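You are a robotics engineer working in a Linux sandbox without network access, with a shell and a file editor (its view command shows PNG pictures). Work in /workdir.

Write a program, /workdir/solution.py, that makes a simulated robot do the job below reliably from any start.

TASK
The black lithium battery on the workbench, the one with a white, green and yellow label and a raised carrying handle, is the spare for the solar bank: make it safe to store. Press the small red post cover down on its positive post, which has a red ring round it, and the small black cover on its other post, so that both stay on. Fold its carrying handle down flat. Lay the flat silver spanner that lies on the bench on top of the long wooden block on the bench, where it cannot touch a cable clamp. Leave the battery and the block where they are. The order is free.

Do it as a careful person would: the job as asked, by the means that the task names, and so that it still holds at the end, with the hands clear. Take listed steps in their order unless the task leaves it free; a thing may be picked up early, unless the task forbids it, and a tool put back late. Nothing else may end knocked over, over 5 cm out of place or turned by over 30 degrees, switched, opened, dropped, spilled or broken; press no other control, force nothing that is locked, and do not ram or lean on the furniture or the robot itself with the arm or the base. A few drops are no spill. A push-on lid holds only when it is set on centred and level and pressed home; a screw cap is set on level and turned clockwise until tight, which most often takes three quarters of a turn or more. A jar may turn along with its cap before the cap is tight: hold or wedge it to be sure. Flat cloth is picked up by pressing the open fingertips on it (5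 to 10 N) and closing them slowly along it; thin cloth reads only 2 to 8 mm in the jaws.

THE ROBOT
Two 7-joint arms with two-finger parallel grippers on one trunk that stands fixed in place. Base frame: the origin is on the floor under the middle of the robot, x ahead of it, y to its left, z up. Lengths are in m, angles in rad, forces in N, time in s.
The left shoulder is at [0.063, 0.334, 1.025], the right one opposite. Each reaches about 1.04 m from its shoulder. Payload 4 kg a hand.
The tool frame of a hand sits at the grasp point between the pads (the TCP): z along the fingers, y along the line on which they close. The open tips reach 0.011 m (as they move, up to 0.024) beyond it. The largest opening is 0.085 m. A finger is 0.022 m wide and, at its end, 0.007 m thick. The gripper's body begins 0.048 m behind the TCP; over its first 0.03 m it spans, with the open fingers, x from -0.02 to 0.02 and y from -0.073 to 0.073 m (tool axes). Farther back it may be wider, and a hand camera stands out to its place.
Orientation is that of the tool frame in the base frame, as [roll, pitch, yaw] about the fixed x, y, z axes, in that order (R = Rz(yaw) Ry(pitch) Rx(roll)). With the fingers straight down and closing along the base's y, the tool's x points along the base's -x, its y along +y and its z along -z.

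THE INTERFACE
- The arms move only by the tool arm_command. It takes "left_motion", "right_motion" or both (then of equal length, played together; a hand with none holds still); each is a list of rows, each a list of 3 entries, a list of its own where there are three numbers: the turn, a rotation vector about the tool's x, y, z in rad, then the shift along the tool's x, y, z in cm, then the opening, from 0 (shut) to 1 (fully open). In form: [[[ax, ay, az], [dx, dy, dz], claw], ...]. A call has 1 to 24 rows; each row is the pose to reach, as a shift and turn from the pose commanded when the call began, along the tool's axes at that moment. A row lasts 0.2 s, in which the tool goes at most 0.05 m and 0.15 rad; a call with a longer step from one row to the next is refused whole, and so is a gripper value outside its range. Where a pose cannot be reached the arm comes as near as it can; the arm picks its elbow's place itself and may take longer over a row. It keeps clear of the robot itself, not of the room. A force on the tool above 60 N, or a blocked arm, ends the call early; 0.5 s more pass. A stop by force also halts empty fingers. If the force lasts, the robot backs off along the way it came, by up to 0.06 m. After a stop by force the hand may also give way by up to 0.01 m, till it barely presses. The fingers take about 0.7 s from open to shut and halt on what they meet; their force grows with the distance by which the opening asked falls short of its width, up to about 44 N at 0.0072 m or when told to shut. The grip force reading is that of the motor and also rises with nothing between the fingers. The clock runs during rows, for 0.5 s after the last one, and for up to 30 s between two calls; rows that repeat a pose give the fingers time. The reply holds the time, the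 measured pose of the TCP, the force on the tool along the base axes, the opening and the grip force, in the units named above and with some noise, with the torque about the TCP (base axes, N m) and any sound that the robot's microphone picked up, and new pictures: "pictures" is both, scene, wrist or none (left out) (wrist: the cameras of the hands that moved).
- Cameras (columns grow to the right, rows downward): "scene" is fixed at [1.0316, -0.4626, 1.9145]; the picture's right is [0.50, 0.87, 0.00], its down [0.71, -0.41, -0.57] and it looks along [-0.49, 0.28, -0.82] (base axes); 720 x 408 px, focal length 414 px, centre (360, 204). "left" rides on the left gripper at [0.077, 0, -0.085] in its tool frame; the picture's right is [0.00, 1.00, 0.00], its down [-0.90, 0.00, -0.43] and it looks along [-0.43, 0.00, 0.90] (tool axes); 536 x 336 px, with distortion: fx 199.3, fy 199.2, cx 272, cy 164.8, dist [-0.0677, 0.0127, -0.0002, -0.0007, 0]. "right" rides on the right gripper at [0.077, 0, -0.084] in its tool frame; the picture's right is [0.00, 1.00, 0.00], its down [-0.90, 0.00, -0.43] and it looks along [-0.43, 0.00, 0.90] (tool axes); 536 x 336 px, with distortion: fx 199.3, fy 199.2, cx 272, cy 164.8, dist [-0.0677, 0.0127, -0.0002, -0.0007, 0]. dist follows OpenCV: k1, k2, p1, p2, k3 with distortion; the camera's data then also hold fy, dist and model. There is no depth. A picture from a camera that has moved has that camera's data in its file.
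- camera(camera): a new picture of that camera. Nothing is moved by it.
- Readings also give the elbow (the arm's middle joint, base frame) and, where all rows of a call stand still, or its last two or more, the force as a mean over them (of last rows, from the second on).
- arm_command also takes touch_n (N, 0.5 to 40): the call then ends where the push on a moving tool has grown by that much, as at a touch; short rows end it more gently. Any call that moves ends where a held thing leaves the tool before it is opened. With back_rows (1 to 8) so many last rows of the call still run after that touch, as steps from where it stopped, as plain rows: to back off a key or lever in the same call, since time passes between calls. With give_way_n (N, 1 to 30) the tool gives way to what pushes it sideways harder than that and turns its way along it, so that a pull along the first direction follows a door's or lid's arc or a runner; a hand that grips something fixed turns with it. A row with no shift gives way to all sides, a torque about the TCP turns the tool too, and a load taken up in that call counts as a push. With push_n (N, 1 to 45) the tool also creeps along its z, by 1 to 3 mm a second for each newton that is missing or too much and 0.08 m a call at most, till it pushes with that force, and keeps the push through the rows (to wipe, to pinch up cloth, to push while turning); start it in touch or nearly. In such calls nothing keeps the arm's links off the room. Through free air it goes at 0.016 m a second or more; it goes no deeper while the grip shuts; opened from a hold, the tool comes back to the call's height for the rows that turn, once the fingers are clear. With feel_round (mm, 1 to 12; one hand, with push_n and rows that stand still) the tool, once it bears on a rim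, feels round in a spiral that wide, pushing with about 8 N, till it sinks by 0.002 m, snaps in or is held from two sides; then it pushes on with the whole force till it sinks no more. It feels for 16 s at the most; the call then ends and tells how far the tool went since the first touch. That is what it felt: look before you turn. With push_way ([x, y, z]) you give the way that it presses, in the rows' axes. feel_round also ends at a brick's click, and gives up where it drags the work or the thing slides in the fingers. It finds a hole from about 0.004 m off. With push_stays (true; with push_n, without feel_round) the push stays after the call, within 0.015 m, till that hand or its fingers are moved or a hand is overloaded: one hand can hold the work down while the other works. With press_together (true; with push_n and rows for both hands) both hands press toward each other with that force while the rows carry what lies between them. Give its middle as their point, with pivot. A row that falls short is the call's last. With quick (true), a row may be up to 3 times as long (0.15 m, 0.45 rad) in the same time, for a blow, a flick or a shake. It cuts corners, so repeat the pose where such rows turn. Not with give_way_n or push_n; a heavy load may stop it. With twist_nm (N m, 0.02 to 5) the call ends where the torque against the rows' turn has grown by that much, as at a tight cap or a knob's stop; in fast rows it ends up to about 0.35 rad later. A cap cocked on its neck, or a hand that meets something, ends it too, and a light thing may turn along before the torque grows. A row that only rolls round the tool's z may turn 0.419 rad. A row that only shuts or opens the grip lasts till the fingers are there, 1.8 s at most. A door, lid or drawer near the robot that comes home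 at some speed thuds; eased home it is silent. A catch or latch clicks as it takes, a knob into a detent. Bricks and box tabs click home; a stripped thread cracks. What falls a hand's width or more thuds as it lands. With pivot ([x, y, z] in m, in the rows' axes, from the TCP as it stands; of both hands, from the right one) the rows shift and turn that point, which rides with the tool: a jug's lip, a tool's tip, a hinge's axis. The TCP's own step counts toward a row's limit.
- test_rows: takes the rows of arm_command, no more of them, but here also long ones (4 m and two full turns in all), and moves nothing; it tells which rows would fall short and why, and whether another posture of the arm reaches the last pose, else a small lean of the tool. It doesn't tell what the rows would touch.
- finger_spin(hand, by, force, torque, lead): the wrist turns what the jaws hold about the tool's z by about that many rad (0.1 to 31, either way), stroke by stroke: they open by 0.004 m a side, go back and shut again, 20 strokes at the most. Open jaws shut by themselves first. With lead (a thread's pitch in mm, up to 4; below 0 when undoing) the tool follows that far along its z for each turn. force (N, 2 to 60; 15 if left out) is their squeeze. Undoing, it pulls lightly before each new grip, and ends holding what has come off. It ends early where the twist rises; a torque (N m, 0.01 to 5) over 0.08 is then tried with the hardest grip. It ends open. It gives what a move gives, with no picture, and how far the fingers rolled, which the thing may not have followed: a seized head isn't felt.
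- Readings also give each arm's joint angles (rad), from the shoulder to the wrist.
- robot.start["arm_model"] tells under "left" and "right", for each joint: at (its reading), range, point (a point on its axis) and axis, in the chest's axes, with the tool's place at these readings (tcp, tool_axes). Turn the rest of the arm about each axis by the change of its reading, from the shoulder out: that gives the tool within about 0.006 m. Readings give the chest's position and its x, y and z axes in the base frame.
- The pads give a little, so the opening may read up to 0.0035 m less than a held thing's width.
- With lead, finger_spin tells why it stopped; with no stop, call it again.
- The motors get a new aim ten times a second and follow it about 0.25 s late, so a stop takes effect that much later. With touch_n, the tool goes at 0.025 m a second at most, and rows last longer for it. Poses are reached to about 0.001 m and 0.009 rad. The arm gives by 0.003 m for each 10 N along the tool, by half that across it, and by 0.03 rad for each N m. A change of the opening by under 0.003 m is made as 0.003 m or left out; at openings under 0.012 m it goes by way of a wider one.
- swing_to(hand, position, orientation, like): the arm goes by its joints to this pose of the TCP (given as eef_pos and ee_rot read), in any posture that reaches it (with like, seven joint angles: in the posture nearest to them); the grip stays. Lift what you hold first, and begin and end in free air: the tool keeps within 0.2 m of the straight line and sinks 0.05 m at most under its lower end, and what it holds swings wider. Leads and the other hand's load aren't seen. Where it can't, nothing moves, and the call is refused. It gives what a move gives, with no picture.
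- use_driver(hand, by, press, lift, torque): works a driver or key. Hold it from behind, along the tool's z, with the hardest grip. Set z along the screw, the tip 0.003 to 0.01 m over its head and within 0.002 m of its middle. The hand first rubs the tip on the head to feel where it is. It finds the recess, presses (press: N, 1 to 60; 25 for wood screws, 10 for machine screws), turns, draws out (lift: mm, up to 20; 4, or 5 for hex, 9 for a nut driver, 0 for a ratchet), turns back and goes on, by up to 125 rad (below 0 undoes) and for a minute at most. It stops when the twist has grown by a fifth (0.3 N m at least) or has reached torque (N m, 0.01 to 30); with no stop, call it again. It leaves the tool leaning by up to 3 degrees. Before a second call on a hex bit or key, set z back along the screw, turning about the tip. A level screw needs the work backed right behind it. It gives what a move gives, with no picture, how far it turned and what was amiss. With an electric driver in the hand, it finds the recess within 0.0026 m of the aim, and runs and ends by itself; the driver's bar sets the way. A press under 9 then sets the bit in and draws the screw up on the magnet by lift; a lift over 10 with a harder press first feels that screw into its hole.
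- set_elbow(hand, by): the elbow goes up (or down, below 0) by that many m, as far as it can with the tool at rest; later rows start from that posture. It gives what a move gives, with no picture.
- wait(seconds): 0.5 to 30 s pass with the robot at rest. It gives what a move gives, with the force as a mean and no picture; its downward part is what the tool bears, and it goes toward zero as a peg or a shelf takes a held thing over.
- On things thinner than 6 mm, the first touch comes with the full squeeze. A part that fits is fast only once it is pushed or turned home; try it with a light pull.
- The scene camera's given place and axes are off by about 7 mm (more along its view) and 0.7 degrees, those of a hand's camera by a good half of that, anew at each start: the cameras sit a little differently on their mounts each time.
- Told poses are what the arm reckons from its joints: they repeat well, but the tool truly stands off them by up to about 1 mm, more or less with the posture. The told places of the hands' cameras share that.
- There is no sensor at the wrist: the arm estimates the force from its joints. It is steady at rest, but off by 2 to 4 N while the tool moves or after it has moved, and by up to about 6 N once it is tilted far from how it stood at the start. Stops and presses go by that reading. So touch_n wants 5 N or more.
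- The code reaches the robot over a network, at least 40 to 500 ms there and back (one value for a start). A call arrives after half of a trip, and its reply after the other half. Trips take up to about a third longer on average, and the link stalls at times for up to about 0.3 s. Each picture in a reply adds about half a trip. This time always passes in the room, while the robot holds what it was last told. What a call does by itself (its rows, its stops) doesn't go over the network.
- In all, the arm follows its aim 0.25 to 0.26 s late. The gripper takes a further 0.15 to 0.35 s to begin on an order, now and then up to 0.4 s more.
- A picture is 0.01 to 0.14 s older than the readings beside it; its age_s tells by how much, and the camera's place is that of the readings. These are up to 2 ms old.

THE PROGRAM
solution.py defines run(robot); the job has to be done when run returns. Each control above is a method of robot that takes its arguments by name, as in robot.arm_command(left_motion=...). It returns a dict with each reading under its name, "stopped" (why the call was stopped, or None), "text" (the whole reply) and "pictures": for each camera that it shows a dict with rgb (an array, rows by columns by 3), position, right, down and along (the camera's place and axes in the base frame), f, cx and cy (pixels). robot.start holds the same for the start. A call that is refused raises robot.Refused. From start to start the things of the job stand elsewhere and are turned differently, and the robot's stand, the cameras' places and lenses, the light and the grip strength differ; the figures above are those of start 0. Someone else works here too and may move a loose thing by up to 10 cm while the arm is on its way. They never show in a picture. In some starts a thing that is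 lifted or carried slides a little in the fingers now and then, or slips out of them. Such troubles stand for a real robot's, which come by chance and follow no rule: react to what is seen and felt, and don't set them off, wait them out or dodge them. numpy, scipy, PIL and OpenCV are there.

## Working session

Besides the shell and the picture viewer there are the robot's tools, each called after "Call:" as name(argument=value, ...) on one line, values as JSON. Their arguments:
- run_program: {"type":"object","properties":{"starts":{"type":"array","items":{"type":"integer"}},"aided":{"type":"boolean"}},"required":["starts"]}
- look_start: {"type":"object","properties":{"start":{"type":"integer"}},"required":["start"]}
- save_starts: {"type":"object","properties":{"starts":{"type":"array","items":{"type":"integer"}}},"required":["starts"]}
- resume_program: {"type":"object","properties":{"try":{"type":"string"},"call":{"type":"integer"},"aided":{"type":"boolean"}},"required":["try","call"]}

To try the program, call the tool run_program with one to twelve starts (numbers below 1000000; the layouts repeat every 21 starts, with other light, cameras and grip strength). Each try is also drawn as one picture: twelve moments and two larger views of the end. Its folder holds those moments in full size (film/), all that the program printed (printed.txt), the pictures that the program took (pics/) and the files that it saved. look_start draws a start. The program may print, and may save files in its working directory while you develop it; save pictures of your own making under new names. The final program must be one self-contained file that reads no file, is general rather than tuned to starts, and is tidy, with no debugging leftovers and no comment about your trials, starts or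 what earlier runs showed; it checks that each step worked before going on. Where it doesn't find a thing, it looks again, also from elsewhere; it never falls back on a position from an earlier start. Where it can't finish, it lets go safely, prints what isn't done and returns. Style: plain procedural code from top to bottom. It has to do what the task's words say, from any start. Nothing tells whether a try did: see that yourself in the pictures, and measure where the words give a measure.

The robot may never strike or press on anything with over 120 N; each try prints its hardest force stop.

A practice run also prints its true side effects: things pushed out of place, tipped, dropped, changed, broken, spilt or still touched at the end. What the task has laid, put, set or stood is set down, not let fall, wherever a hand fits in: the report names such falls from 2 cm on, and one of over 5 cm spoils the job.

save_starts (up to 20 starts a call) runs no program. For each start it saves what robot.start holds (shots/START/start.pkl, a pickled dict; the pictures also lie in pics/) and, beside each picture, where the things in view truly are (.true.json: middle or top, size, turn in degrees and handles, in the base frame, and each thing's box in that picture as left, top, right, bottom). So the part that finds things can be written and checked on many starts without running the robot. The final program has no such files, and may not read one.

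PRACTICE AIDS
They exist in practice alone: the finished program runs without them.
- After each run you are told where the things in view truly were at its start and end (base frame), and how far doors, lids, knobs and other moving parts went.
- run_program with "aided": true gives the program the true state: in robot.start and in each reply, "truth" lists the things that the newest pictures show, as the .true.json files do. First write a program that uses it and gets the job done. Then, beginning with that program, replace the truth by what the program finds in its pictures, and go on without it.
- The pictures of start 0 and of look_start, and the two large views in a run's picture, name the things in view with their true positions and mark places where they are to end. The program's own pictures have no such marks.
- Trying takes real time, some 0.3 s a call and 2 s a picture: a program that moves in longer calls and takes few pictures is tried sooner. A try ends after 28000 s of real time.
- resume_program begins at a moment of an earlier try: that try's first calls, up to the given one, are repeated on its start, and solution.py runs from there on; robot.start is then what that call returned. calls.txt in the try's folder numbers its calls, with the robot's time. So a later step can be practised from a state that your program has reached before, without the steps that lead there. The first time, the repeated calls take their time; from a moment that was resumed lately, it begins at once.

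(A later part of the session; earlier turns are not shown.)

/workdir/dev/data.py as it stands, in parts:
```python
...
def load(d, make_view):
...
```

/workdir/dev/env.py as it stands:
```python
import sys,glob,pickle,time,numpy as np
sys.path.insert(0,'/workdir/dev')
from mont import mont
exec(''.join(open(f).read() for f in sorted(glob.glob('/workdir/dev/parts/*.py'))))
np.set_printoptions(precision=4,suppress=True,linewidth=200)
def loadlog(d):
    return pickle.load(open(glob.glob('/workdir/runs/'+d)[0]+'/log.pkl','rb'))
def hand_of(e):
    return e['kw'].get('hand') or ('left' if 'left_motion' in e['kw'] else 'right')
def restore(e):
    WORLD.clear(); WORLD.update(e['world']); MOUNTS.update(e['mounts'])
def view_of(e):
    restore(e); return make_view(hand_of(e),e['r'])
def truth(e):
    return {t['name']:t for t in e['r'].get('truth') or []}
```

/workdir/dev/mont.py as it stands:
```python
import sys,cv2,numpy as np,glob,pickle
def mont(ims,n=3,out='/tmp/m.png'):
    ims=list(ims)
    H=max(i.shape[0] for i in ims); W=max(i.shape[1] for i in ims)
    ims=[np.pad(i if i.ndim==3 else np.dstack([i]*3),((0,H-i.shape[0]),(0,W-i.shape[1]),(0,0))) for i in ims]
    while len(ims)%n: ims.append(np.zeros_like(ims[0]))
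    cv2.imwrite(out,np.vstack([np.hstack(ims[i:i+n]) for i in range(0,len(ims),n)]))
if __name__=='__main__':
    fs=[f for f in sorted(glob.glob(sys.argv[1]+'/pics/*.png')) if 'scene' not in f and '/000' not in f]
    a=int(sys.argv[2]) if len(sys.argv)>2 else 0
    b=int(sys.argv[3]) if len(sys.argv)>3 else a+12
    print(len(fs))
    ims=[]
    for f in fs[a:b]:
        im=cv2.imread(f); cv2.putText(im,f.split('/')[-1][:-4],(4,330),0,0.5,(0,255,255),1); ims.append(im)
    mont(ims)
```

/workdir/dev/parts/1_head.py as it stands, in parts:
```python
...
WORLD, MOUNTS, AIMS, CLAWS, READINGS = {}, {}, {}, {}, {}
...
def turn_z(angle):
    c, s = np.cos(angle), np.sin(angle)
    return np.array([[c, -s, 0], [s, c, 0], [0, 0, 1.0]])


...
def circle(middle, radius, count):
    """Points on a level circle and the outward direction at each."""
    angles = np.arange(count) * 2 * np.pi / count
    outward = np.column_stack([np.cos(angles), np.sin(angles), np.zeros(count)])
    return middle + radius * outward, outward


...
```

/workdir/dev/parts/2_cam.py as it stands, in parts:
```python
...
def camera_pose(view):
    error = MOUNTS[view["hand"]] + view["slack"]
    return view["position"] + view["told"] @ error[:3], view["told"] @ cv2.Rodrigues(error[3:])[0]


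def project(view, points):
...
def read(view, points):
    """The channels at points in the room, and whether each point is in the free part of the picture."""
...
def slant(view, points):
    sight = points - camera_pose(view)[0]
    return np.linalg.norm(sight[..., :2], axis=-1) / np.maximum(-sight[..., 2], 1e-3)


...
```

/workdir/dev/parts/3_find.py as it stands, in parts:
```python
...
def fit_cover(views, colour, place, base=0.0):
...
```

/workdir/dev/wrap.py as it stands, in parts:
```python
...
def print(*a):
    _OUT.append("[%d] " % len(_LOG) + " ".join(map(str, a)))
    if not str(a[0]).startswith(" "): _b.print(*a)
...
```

```bash
cd /workdir/dev; cat > t14.py <<'E'
from env import *
import os
# collects the close looks at covers with the truth
out=[]
for d in sorted(glob.glob('/workdir/runs/010_*'))+sorted(glob.glob('/workdir/runs/009_*')):
    L=loadlog(os.path.basename(d))['log']
    for i,e in enumerate(L):
        if e['call']=='arm_command' and e['kw'].get('pictures') and 'pick_up' in e['stack'] and 'cover_post' in e['stack'] and e['r'][hand_of(e)+'_opening']>0.04:
            v=view_of(e)
            T=[(k,t) for k,t in truth(e).items() if 'cover' in k]
            k,t=min(T,key=lambda kt:np.linalg.norm(np.array(kt[1]['centre'])[:2]-v['tcp'][:2]))
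            out.append(dict(run=d[-11:],i=i,view=v,world=dict(WORLD),mounts=dict(MOUNTS),colour=k.split()[0],true=np.array(t['centre'])))
pickle.dump(out,open('/tmp/close.pkl','wb'))
for o in out:
    WORLD.update(o['world']);MOUNTS.update(o['mounts']);v=o['view']
    p,q=fit_cover([v],o['colour'],o['true'])
    c=camera_pose(v)[0]; u=(c-o['true'])[:2]; u/=np.linalg.norm(u)
    d=p[:2]-o['true'][:2]
    print(o['run'],o['i'],o['colour'],'h %.3f slant %.2f'%(c[2]-o['true'][2],slant(v,o['true'])),'to cam %.1f side %.1f'%(d@u*1e3,np.cross(u,d)*1e3),'q %.2f bench %.4f'%(q,WORLD['bench']))
E
python3 t14.py 2>&1 | grep -v Warn
```

```text
  print(o['run'],o['i'],o['colour'],'h %.3f slant %.2f'%(c[2]-o['true'][2],slant(v,o['true'])),'to cam %.1f side %.1f'%(d@u*1e3,np.cross(u,d)*1e3),'q %.2f bench %.4f'%(q,WORLD['bench']))
010_start22 102 red h 0.234 slant 0.27 to cam 0.8 side -0.0 q 0.86 bench 0.8184
010_start22 104 red h 0.150 slant 0.43 to cam 1.3 side 0.1 q 0.82 bench 0.8184
010_start22 136 black h 0.227 slant 0.35 to cam 2.1 side -0.6 q 0.84 bench 0.8184
010_start22 138 black h 0.143 slant 0.57 to cam 2.4 side -0.4 q 0.79 bench 0.8184
010_start23 112 red h 0.228 slant 0.32 to cam 2.0 side -0.0 q 0.80 bench 0.8216
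010_start23 114 red h 0.144 slant 0.52 to cam 2.2 side -0.1 q 0.75 bench 0.8216
010_start23 144 black h 0.226 slant 0.31 to cam 1.7 side 0.2 q 0.76 bench 0.8216
010_start23 146 black h 0.141 slant 0.51 to cam 2.0 side -0.1 q 0.75 bench 0.8216
010_start24 74 red h 0.226 slant 0.32 to cam 1.3 side 0.3 q 0.83 bench 0.8242
010_start24 76 red h 0.140 slant 0.53 to cam 1.2 side 0.2 q 0.79 bench 0.8242
010_start24 107 black h 0.230 slant 0.36 to cam 2.1 side 1.5 q 0.81 bench 0.8242
010_start24 109 black h 0.146 slant 0.57 to cam 2.2 side 1.2 q 0.79 bench 0.8242
010_start30 148 red h 0.223 slant 0.34 to cam 2.8 side -1.4 q 0.82 bench 0.8213
010_start30 150 red h 0.138 slant 0.56 to cam 3.3 side -1.6 q 0.76 bench 0.8213
010_start30 180 black h 0.210 slant 0.42 to cam 1.9 side -1.7 q 0.81 bench 0.8213
010_start30 182 black h 0.125 slant 0.72 to cam 2.3 side -1.7 q 0.75 bench 0.8213
010_start32 73 red h 0.201 slant 0.54 to cam 0.2 side 0.1 q 0.85 bench 0.8184
010_start32 75 red h 0.115 slant 0.94 to cam 0.7 side -0.1 q 0.74 bench 0.8184
010_start32 107 black h 0.222 slant 0.35 to cam 1.2 side 0.3 q 0.84 bench 0.8184
010_start32 109 black h 0.137 slant 0.59 to cam 1.4 side 0.3 q 0.79 bench 0.8184
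010_start33 72 red h 0.220 slant 0.34 to cam 0.1 side -0.1 q 0.78 bench 0.8207
010_start33 74 red h 0.137 slant 0.55 to cam 0.6 side -0.1 q 0.79 bench 0.8207
010_start33 105 black h 0.200 slant 0.53 to cam 1.0 side 0.8 q 0.83 bench 0.8207
010_start33 107 black h 0.115 slant 0.94 to cam 1.4 side 1.1 q 0.77 bench 0.8207
010_start38 128 red h 0.194 slant 0.56 to cam 3.4 side -1.1 q 0.87 bench 0.8242
010_start38 130 red h 0.109 slant 1.01 to cam 4.2 side -1.2 q 0.77 bench 0.8242
010_start38 158 black h 0.231 slant 0.30 to cam 1.3 side -0.5 q 0.85 bench 0.8242
010_start38 160 black h 0.145 slant 0.50 to cam 1.9 side -0.5 q 0.79 bench 0.8242
010_start39 134 red h 0.226 slant 0.35 to cam 0.4 side -1.2 q 0.85 bench 0.8208
010_start39 136 red h 0.141 slant 0.56 to cam 1.1 side -1.3 q 0.79 bench 0.8208
010_start39 169 black h 0.227 slant 0.34 to cam 2.3 side -0.5 q 0.84 bench 0.8208
010_start39 171 black h 0.143 slant 0.55 to cam 2.1 side -0.4 q 0.81 bench 0.8208
009_start21 72 red h 0.256 slant 0.10 to cam 1.0 side 0.4 q 0.93 bench 0.8228
009_start21 74 red h 0.171 slant 0.15 to cam 1.2 side 0.0 q 0.89 bench 0.8228
009_start21 102 black h 0.244 slant 0.10 to cam 1.5 side 0.6 q 0.86 bench 0.8228
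009_start21 104 black h 0.159 slant 0.17 to cam 1.6 side 0.5 q 0.79 bench 0.8228
009_start29 76 red h 0.230 slant 0.32 to cam 0.2 side -0.8 q 0.78 bench 0.8220
009_start29 78 red h 0.145 slant 0.52 to cam 0.8 side -0.9 q 0.80 bench 0.8220
009_start29 104 black h 0.226 slant 0.35 to cam 1.0 side -0.1 q 0.77 bench 0.8220
009_start29 106 black h 0.141 slant 0.58 to cam 1.1 side 0.3 q 0.75 bench 0.8220
```

```bash
cd /workdir/dev; cat > t15.py <<'E'
from env import *
import os
# true miss of the held cover against its final seat, in tool axes
for d in sys.argv[1:]:
  for d in sorted(glob.glob('/workdir/runs/'+d)):
    L=loadlog(os.path.basename(d))['log']
    for i,e in enumerate(L):
        if e['call']=='arm_command' and e['kw'].get('touch_n')==5 and 'press_on_post' in e['stack']:
            p=L[i-1]; h=hand_of(p); tcp=np.array(p['r'][h+'_eef_pos'])
            T=[(k,t) for k,t in truth(p).items() if 'cover' in k]
            if not T: continue
            k,t=min(T,key=lambda kt:np.linalg.norm(np.array(kt[1]['centre'])-tcp))
            fin=[truth(x)[k]['centre'] for x in L[i:i+14] if k in truth(x) and 'press_on_post' in x['stack']][-1]
            yaw=p['aims'][h][3]
            m=(np.array(t['centre'])-fin)@turn_z(yaw)
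            felt=any(x['kw'].get('feel_round') for x in L[i:i+3])
            print(d[-7:],i,k[:5],h[0],'yaw %.2f lean %.2f'%tuple(p['aims'][h][3:]),'miss',(m*1e3).round(1)[:2],'felt' if felt else '','tcp-fin',((tcp-fin)@turn_z(yaw)*1e3).round(1)[:2])
E
python3 t15.py '010_*' '009_*'
```

```text
start22 118 red p r yaw 0.70 lean 0.15 miss [-2.1 -0.9] felt tcp-fin [-3.4 -0.6]
start22 154 black l yaw -0.52 lean 0.00 miss [-3.6  0.2] felt tcp-fin [-1.1  0.1]
start23 127 red p r yaw 0.70 lean 0.00 miss [-2.1 -0.9] felt tcp-fin [ 0.4 -1. ]
start23 160 black l yaw -0.17 lean 0.00 miss [-2.  -0.3]  tcp-fin [-0.2  0.3]
start24 90 red p r yaw 0.70 lean 0.00 miss [-2.2  0.5] felt tcp-fin [-0.8  0.6]
start24 122 black l yaw -0.17 lean 0.00 miss [-2.1  0.6] felt tcp-fin [-1.   1.5]
start30 166 red p l yaw -0.35 lean 0.00 miss [-2.8 -1. ] felt tcp-fin [ 0.8 -1.4]
start30 195 black l yaw 0.35 lean -0.15 miss [-3.5 -0.9] felt tcp-fin [ 2.4 -1.1]
start32 91 red p r yaw 0.52 lean -0.30 miss [-0.9  0.5]  tcp-fin [4.7 0.5]
start32 125 black l yaw -0.35 lean 0.00 miss [-3.2 -0.1] felt tcp-fin [-1.4  0.3]
start33 88 red p r yaw 0.70 lean 0.00 miss [0. 0.]  tcp-fin [-0.6  0. ]
start33 120 black l yaw -0.70 lean -0.30 miss [-4.3 -1. ] felt tcp-fin [ 3.7 -1.6]
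start38 143 red p l yaw 0.35 lean -0.40 miss [-4.4 -0.5] felt tcp-fin [ 7.6 -1. ]
start39 152 red p r yaw 0.70 lean 0.00 miss [-2.7 -1.7] felt tcp-fin [-1.4 -2. ]
start39 187 black l yaw 0.00 lean 0.00 miss [-2. -1.] felt tcp-fin [-0.3  0.2]
```

```bash
cd /workdir/dev; cat > t16.py <<'E'
from env import *
out=pickle.load(open('/tmp/close.pkl','rb'))
ims=[]
for k in (1,3,17,21,25,29,33,37):
    o=out[k]; WORLD.update(o['world']);MOUNTS.update(o['mounts']);v=o['view']
    p,q=fit_cover([v],o['colour'],o['true'])
    mid=np.r_[p[:2],WORLD['bench']+0.012]
    c=project(v,mid).round().astype(int); R=36; S=6
    im=v['rgb'][c[1]-R:c[1]+R,c[0]-R:c[0]+R,::-1]
    im=cv2.resize((255*(im/255.)**0.6).astype(np.uint8),None,fx=S,fy=S,interpolation=cv2.INTER_CUBIC)
    for z in (-0.012,0.012):
        pts=project(v,circle(mid+[0,0,z],0.013,24)[0])
        for u in (pts-(c-R)+0.5)*S: cv2.circle(im,tuple(u.round().astype(int).tolist()),1,(0,255,0),-1)
    ims.append(im)
mont(ims,4)
E
python3 t16.py
```

```text
(no output)
```

View /tmp/m.png

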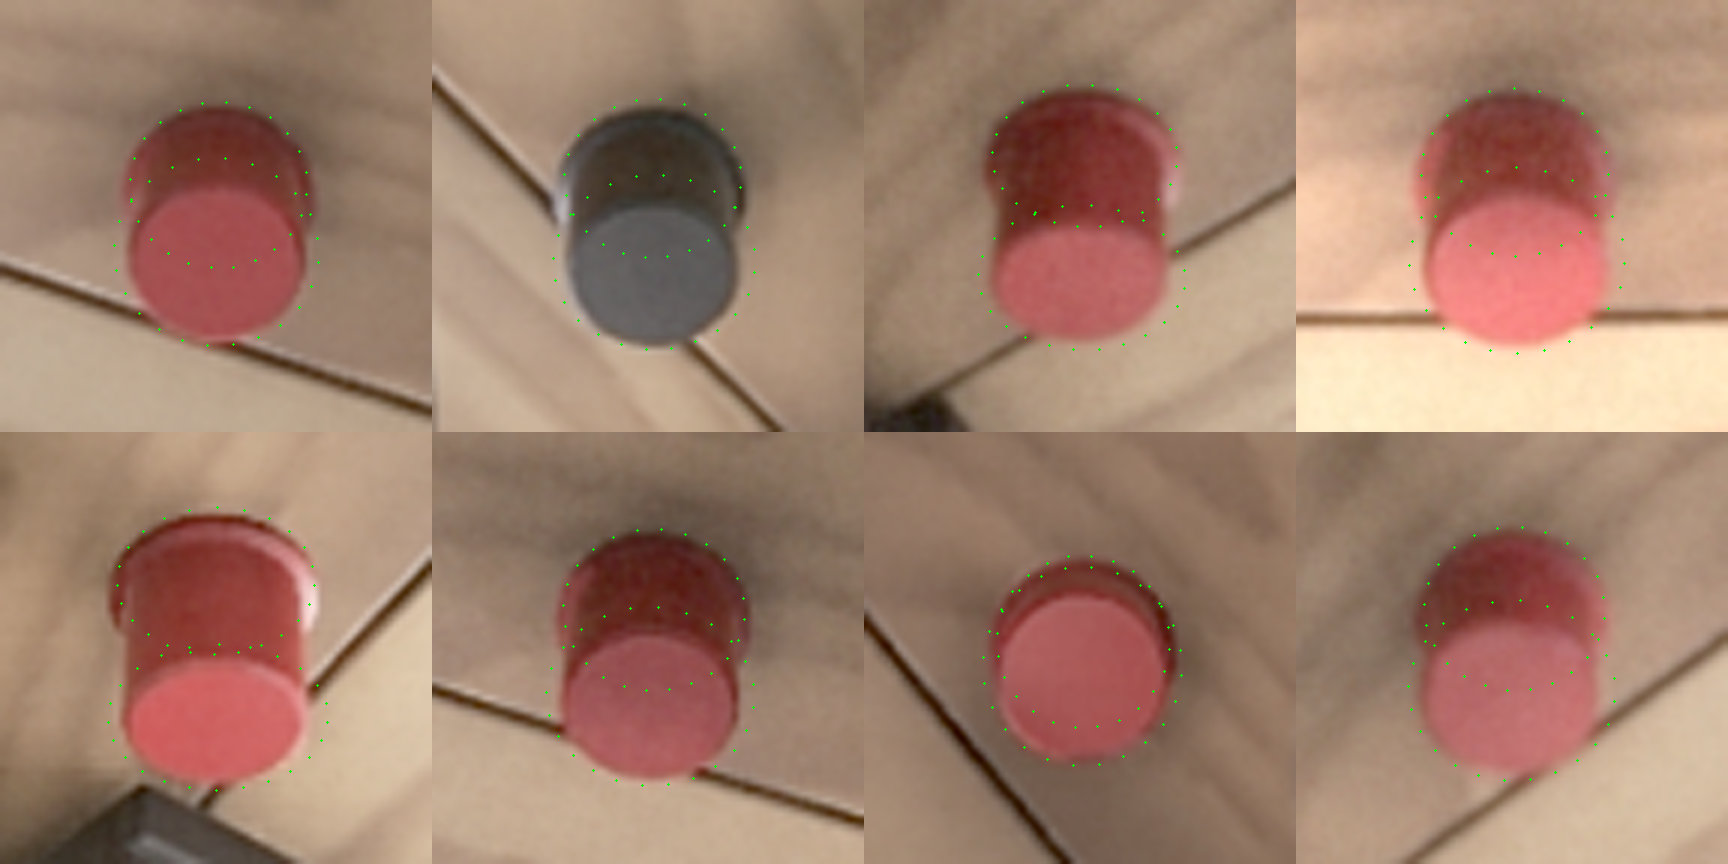

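```bash
cd /workdir/dev; cat > t17.py <<'E'
from env import *
import os
ims=[]
for d in ('010_start22','010_start33','010_start38'):
    L=loadlog(d)['log']
    for i,e in enumerate(L):
        if e['call']=='arm_command' and e['kw'].get('pictures') and 'press_on_post' in e['stack'] and e['r'][hand_of(e)+'_opening']>0.02 and e['r'][hand_of(e)+'_opening']<0.03:
            if L[i-1]['kw'].get('touch_n')==24 or L[i-1]['kw'].get('feel_round'): continue
            im=e['r']['pictures'][hand_of(e)]['rgb'][90:260,187:357,::-1]
            im=cv2.resize((255*(im/255.)**0.6).astype(np.uint8),None,fx=2.4,fy=2.4,interpolation=cv2.INTER_CUBIC)
            cv2.putText(im,d[-2:]+' '+str(i),(4,16),0,0.6,(0,255,255),2); ims.append(im)
mont(ims[:12],4)
E
python3 t17.py
```

```text
(no output)
```

View /tmp/m.png

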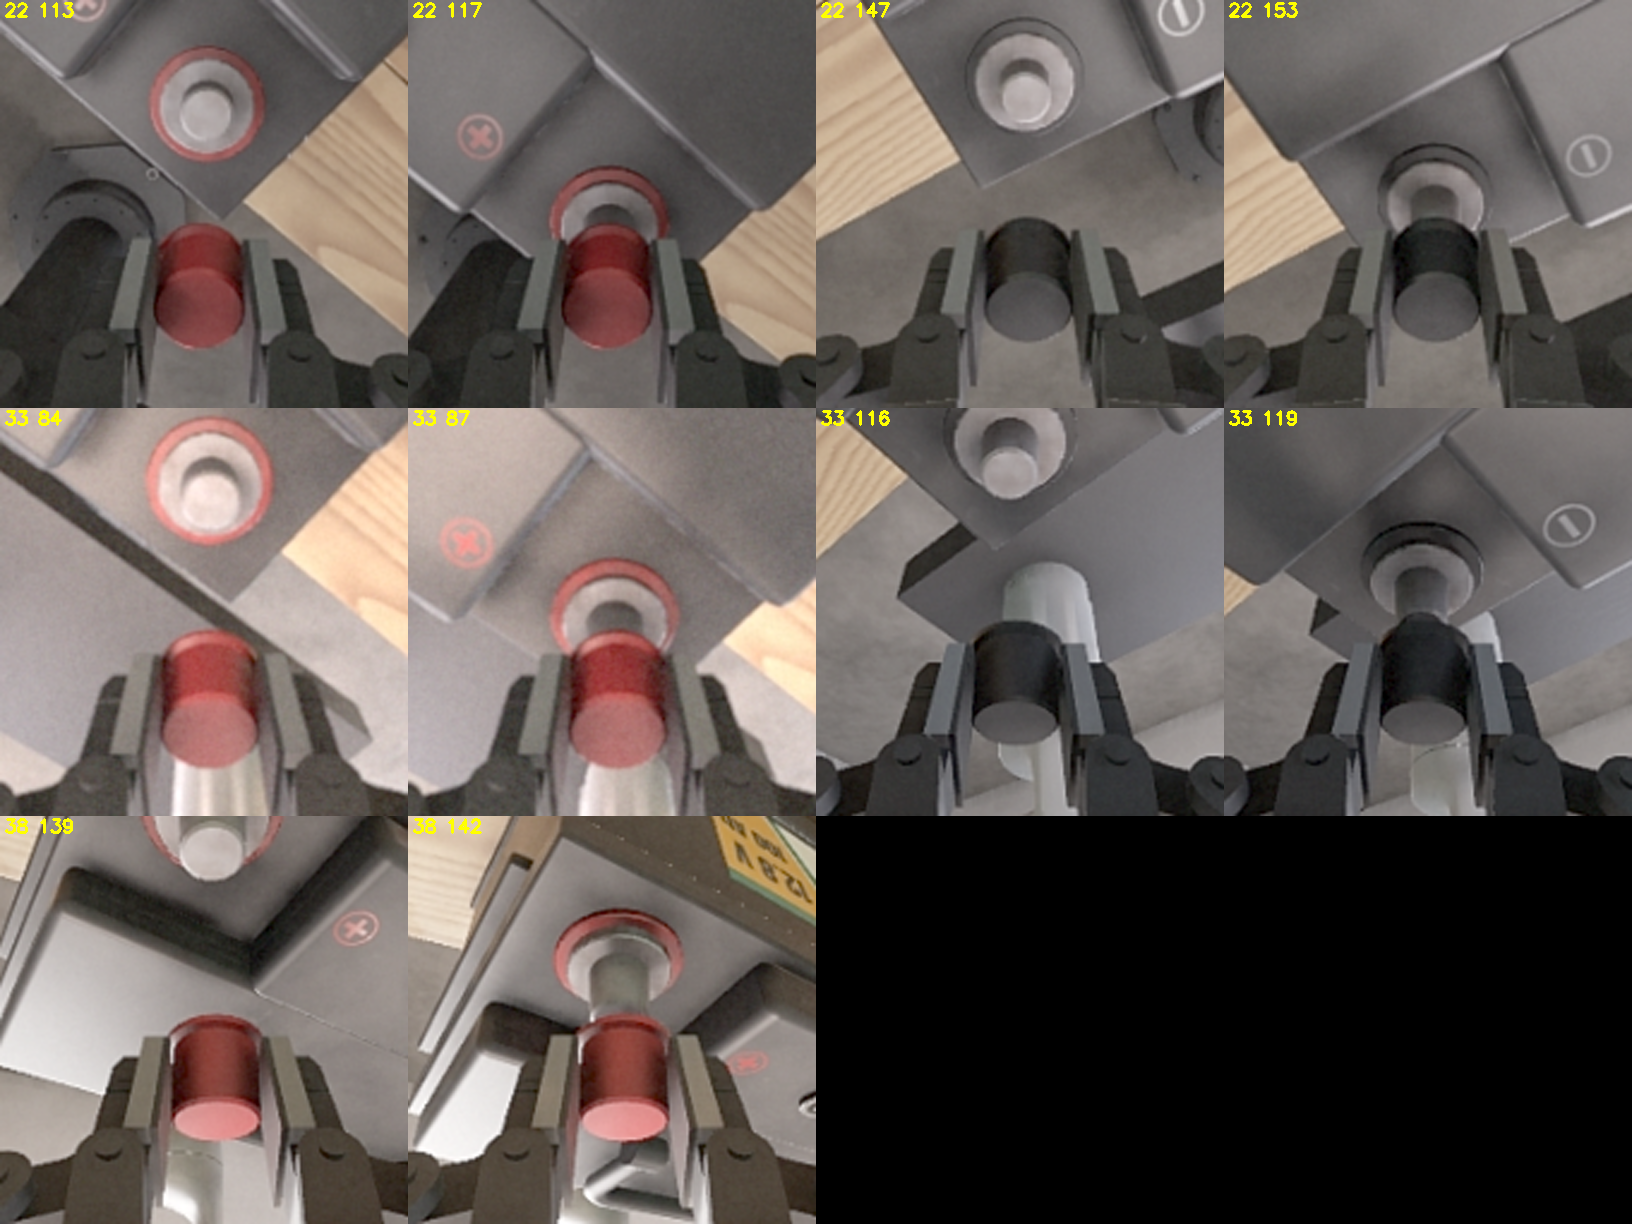

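```bash
cd /workdir/dev; cat > t18.py <<'E'
from env import *
L=loadlog('010_start38')['log']
ims=[]
for i,e in enumerate(L):
    if i>168 and e['call']=='arm_command' and e['kw'].get('pictures'):
        v=view_of(e); p=np.array([0.436,0.336,1.022])
        if not read(v,p[None])[1][0]: continue
        c=project(v,p).round().astype(int); R=45
        im=cv2.copyMakeBorder(v['rgb'],R,R,R,R,0)[c[1]:c[1]+2*R,c[0]:c[0]+2*R,::-1]
        im=cv2.resize((255*(im/255.)**0.6).astype(np.uint8),None,fx=4,fy=4,interpolation=cv2.INTER_CUBIC)
        cv2.putText(im,str(i),(4,16),0,0.6,(0,255,255),2); ims.append(im)
mont(ims[:12],4)
print({k:(t['centre'],t.get('size')) for k,t in truth(L[20]).items()})
E
python3 t18.py
```

```text
{'lithium battery': ([0.429, 0.347, 0.917], [0.174, 0.342, 0.194]), 'handle of battery zero four two one': ([0.417, 0.349, 1.056], None), 'spanner': ([0.385, 0.029, 0.823], [0.173, 0.029, 0.007]), 'long wood block': ([0.57, -0.294, 0.839], [0.2, 0.089, 0.038]), 'gauge button of battery zero four two one': ([0.485, 0.373, 1.012], None), 'black post cover': ([0.48, 0.7, 0.832], [0.026, 0.026, 0.024]), 'wing nut of the left red link clamp': ([0.598, 0.67, 0.827], None), 'left red link clamp': ([0.615, 0.641, 0.827], [0.074, 0.03, 0.014])}
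```

View /tmp/m.png

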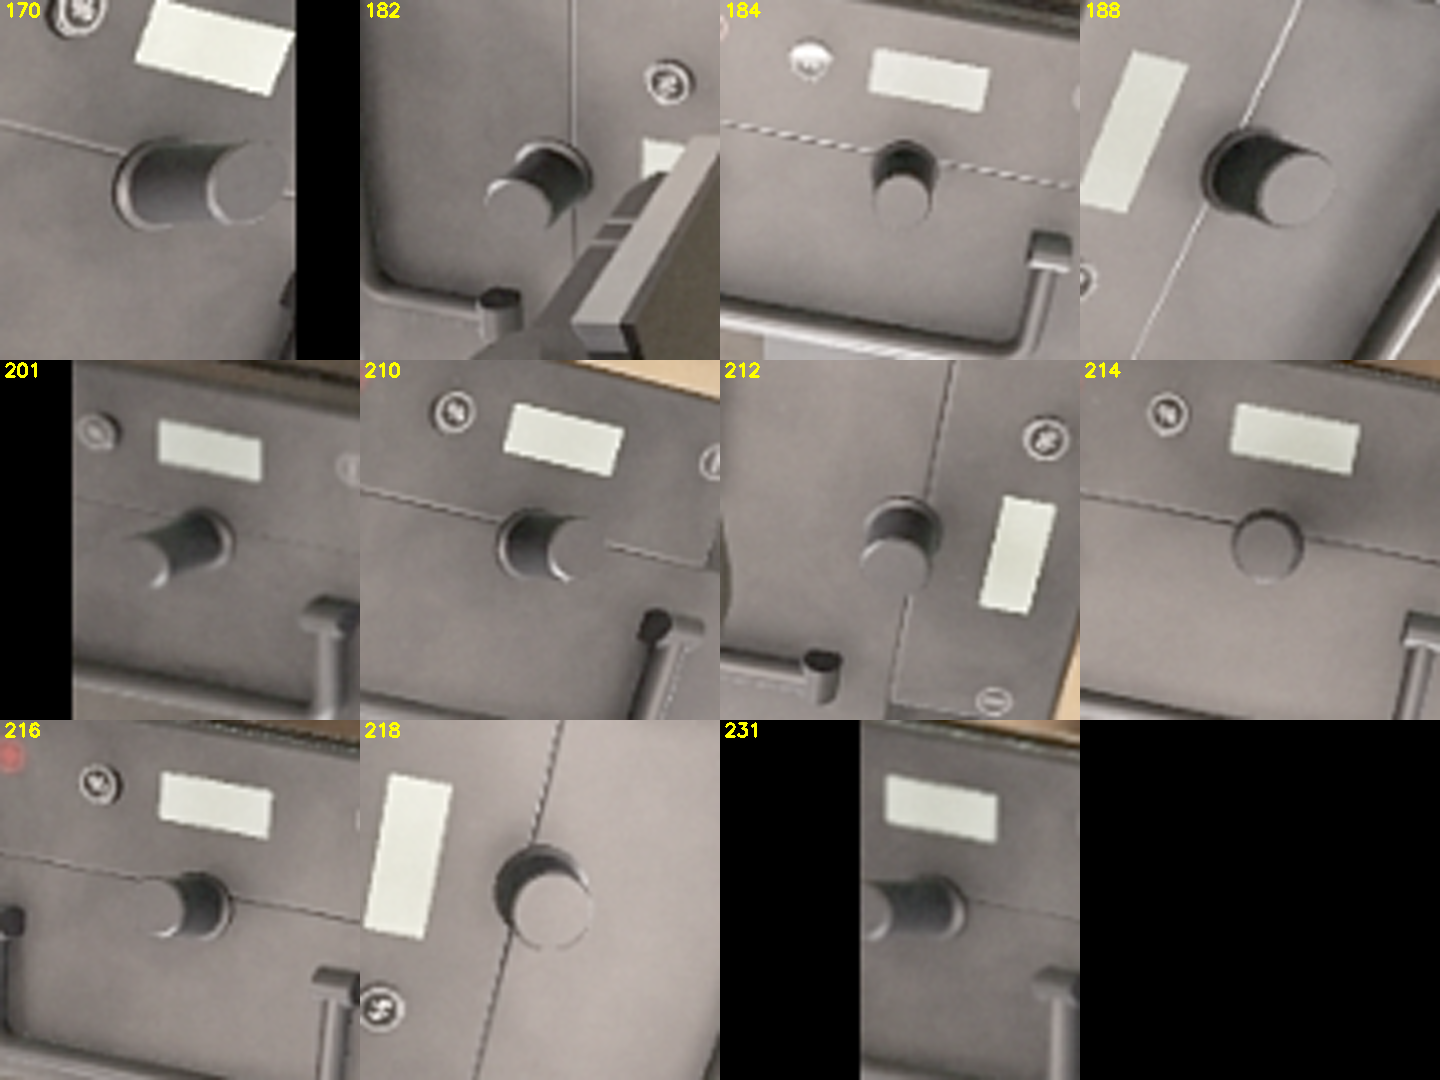

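```bash
cd /workdir/dev; cat > t19.py <<'E'
from env import *
import json,collections
names=collections.defaultdict(list)
fs=sorted(glob.glob('/workdir/shots/*/pics/*scene.true.json'))
print(len(fs))
ims=[]
for f in fs:
    T=json.load(open(f)); T=T if isinstance(T,list) else T.get('things',T)
    for t in T:
        if t.get('size'): names[t['name']].append(t['size'])
for k,v in names.items(): print(k,len(v),np.max(v,0))
for f in fs[:21:4]: ims.append(cv2.imread(f.replace('.true.json','.png')))
mont(ims,3)
E
python3 t19.py
```

```text
21
lithium battery 21 [0.174 0.342 0.194]
spanner 21 [0.173 0.029 0.007]
long wood block 21 [0.2   0.089 0.038]
red post cover 4 [0.026 0.026 0.024]
```

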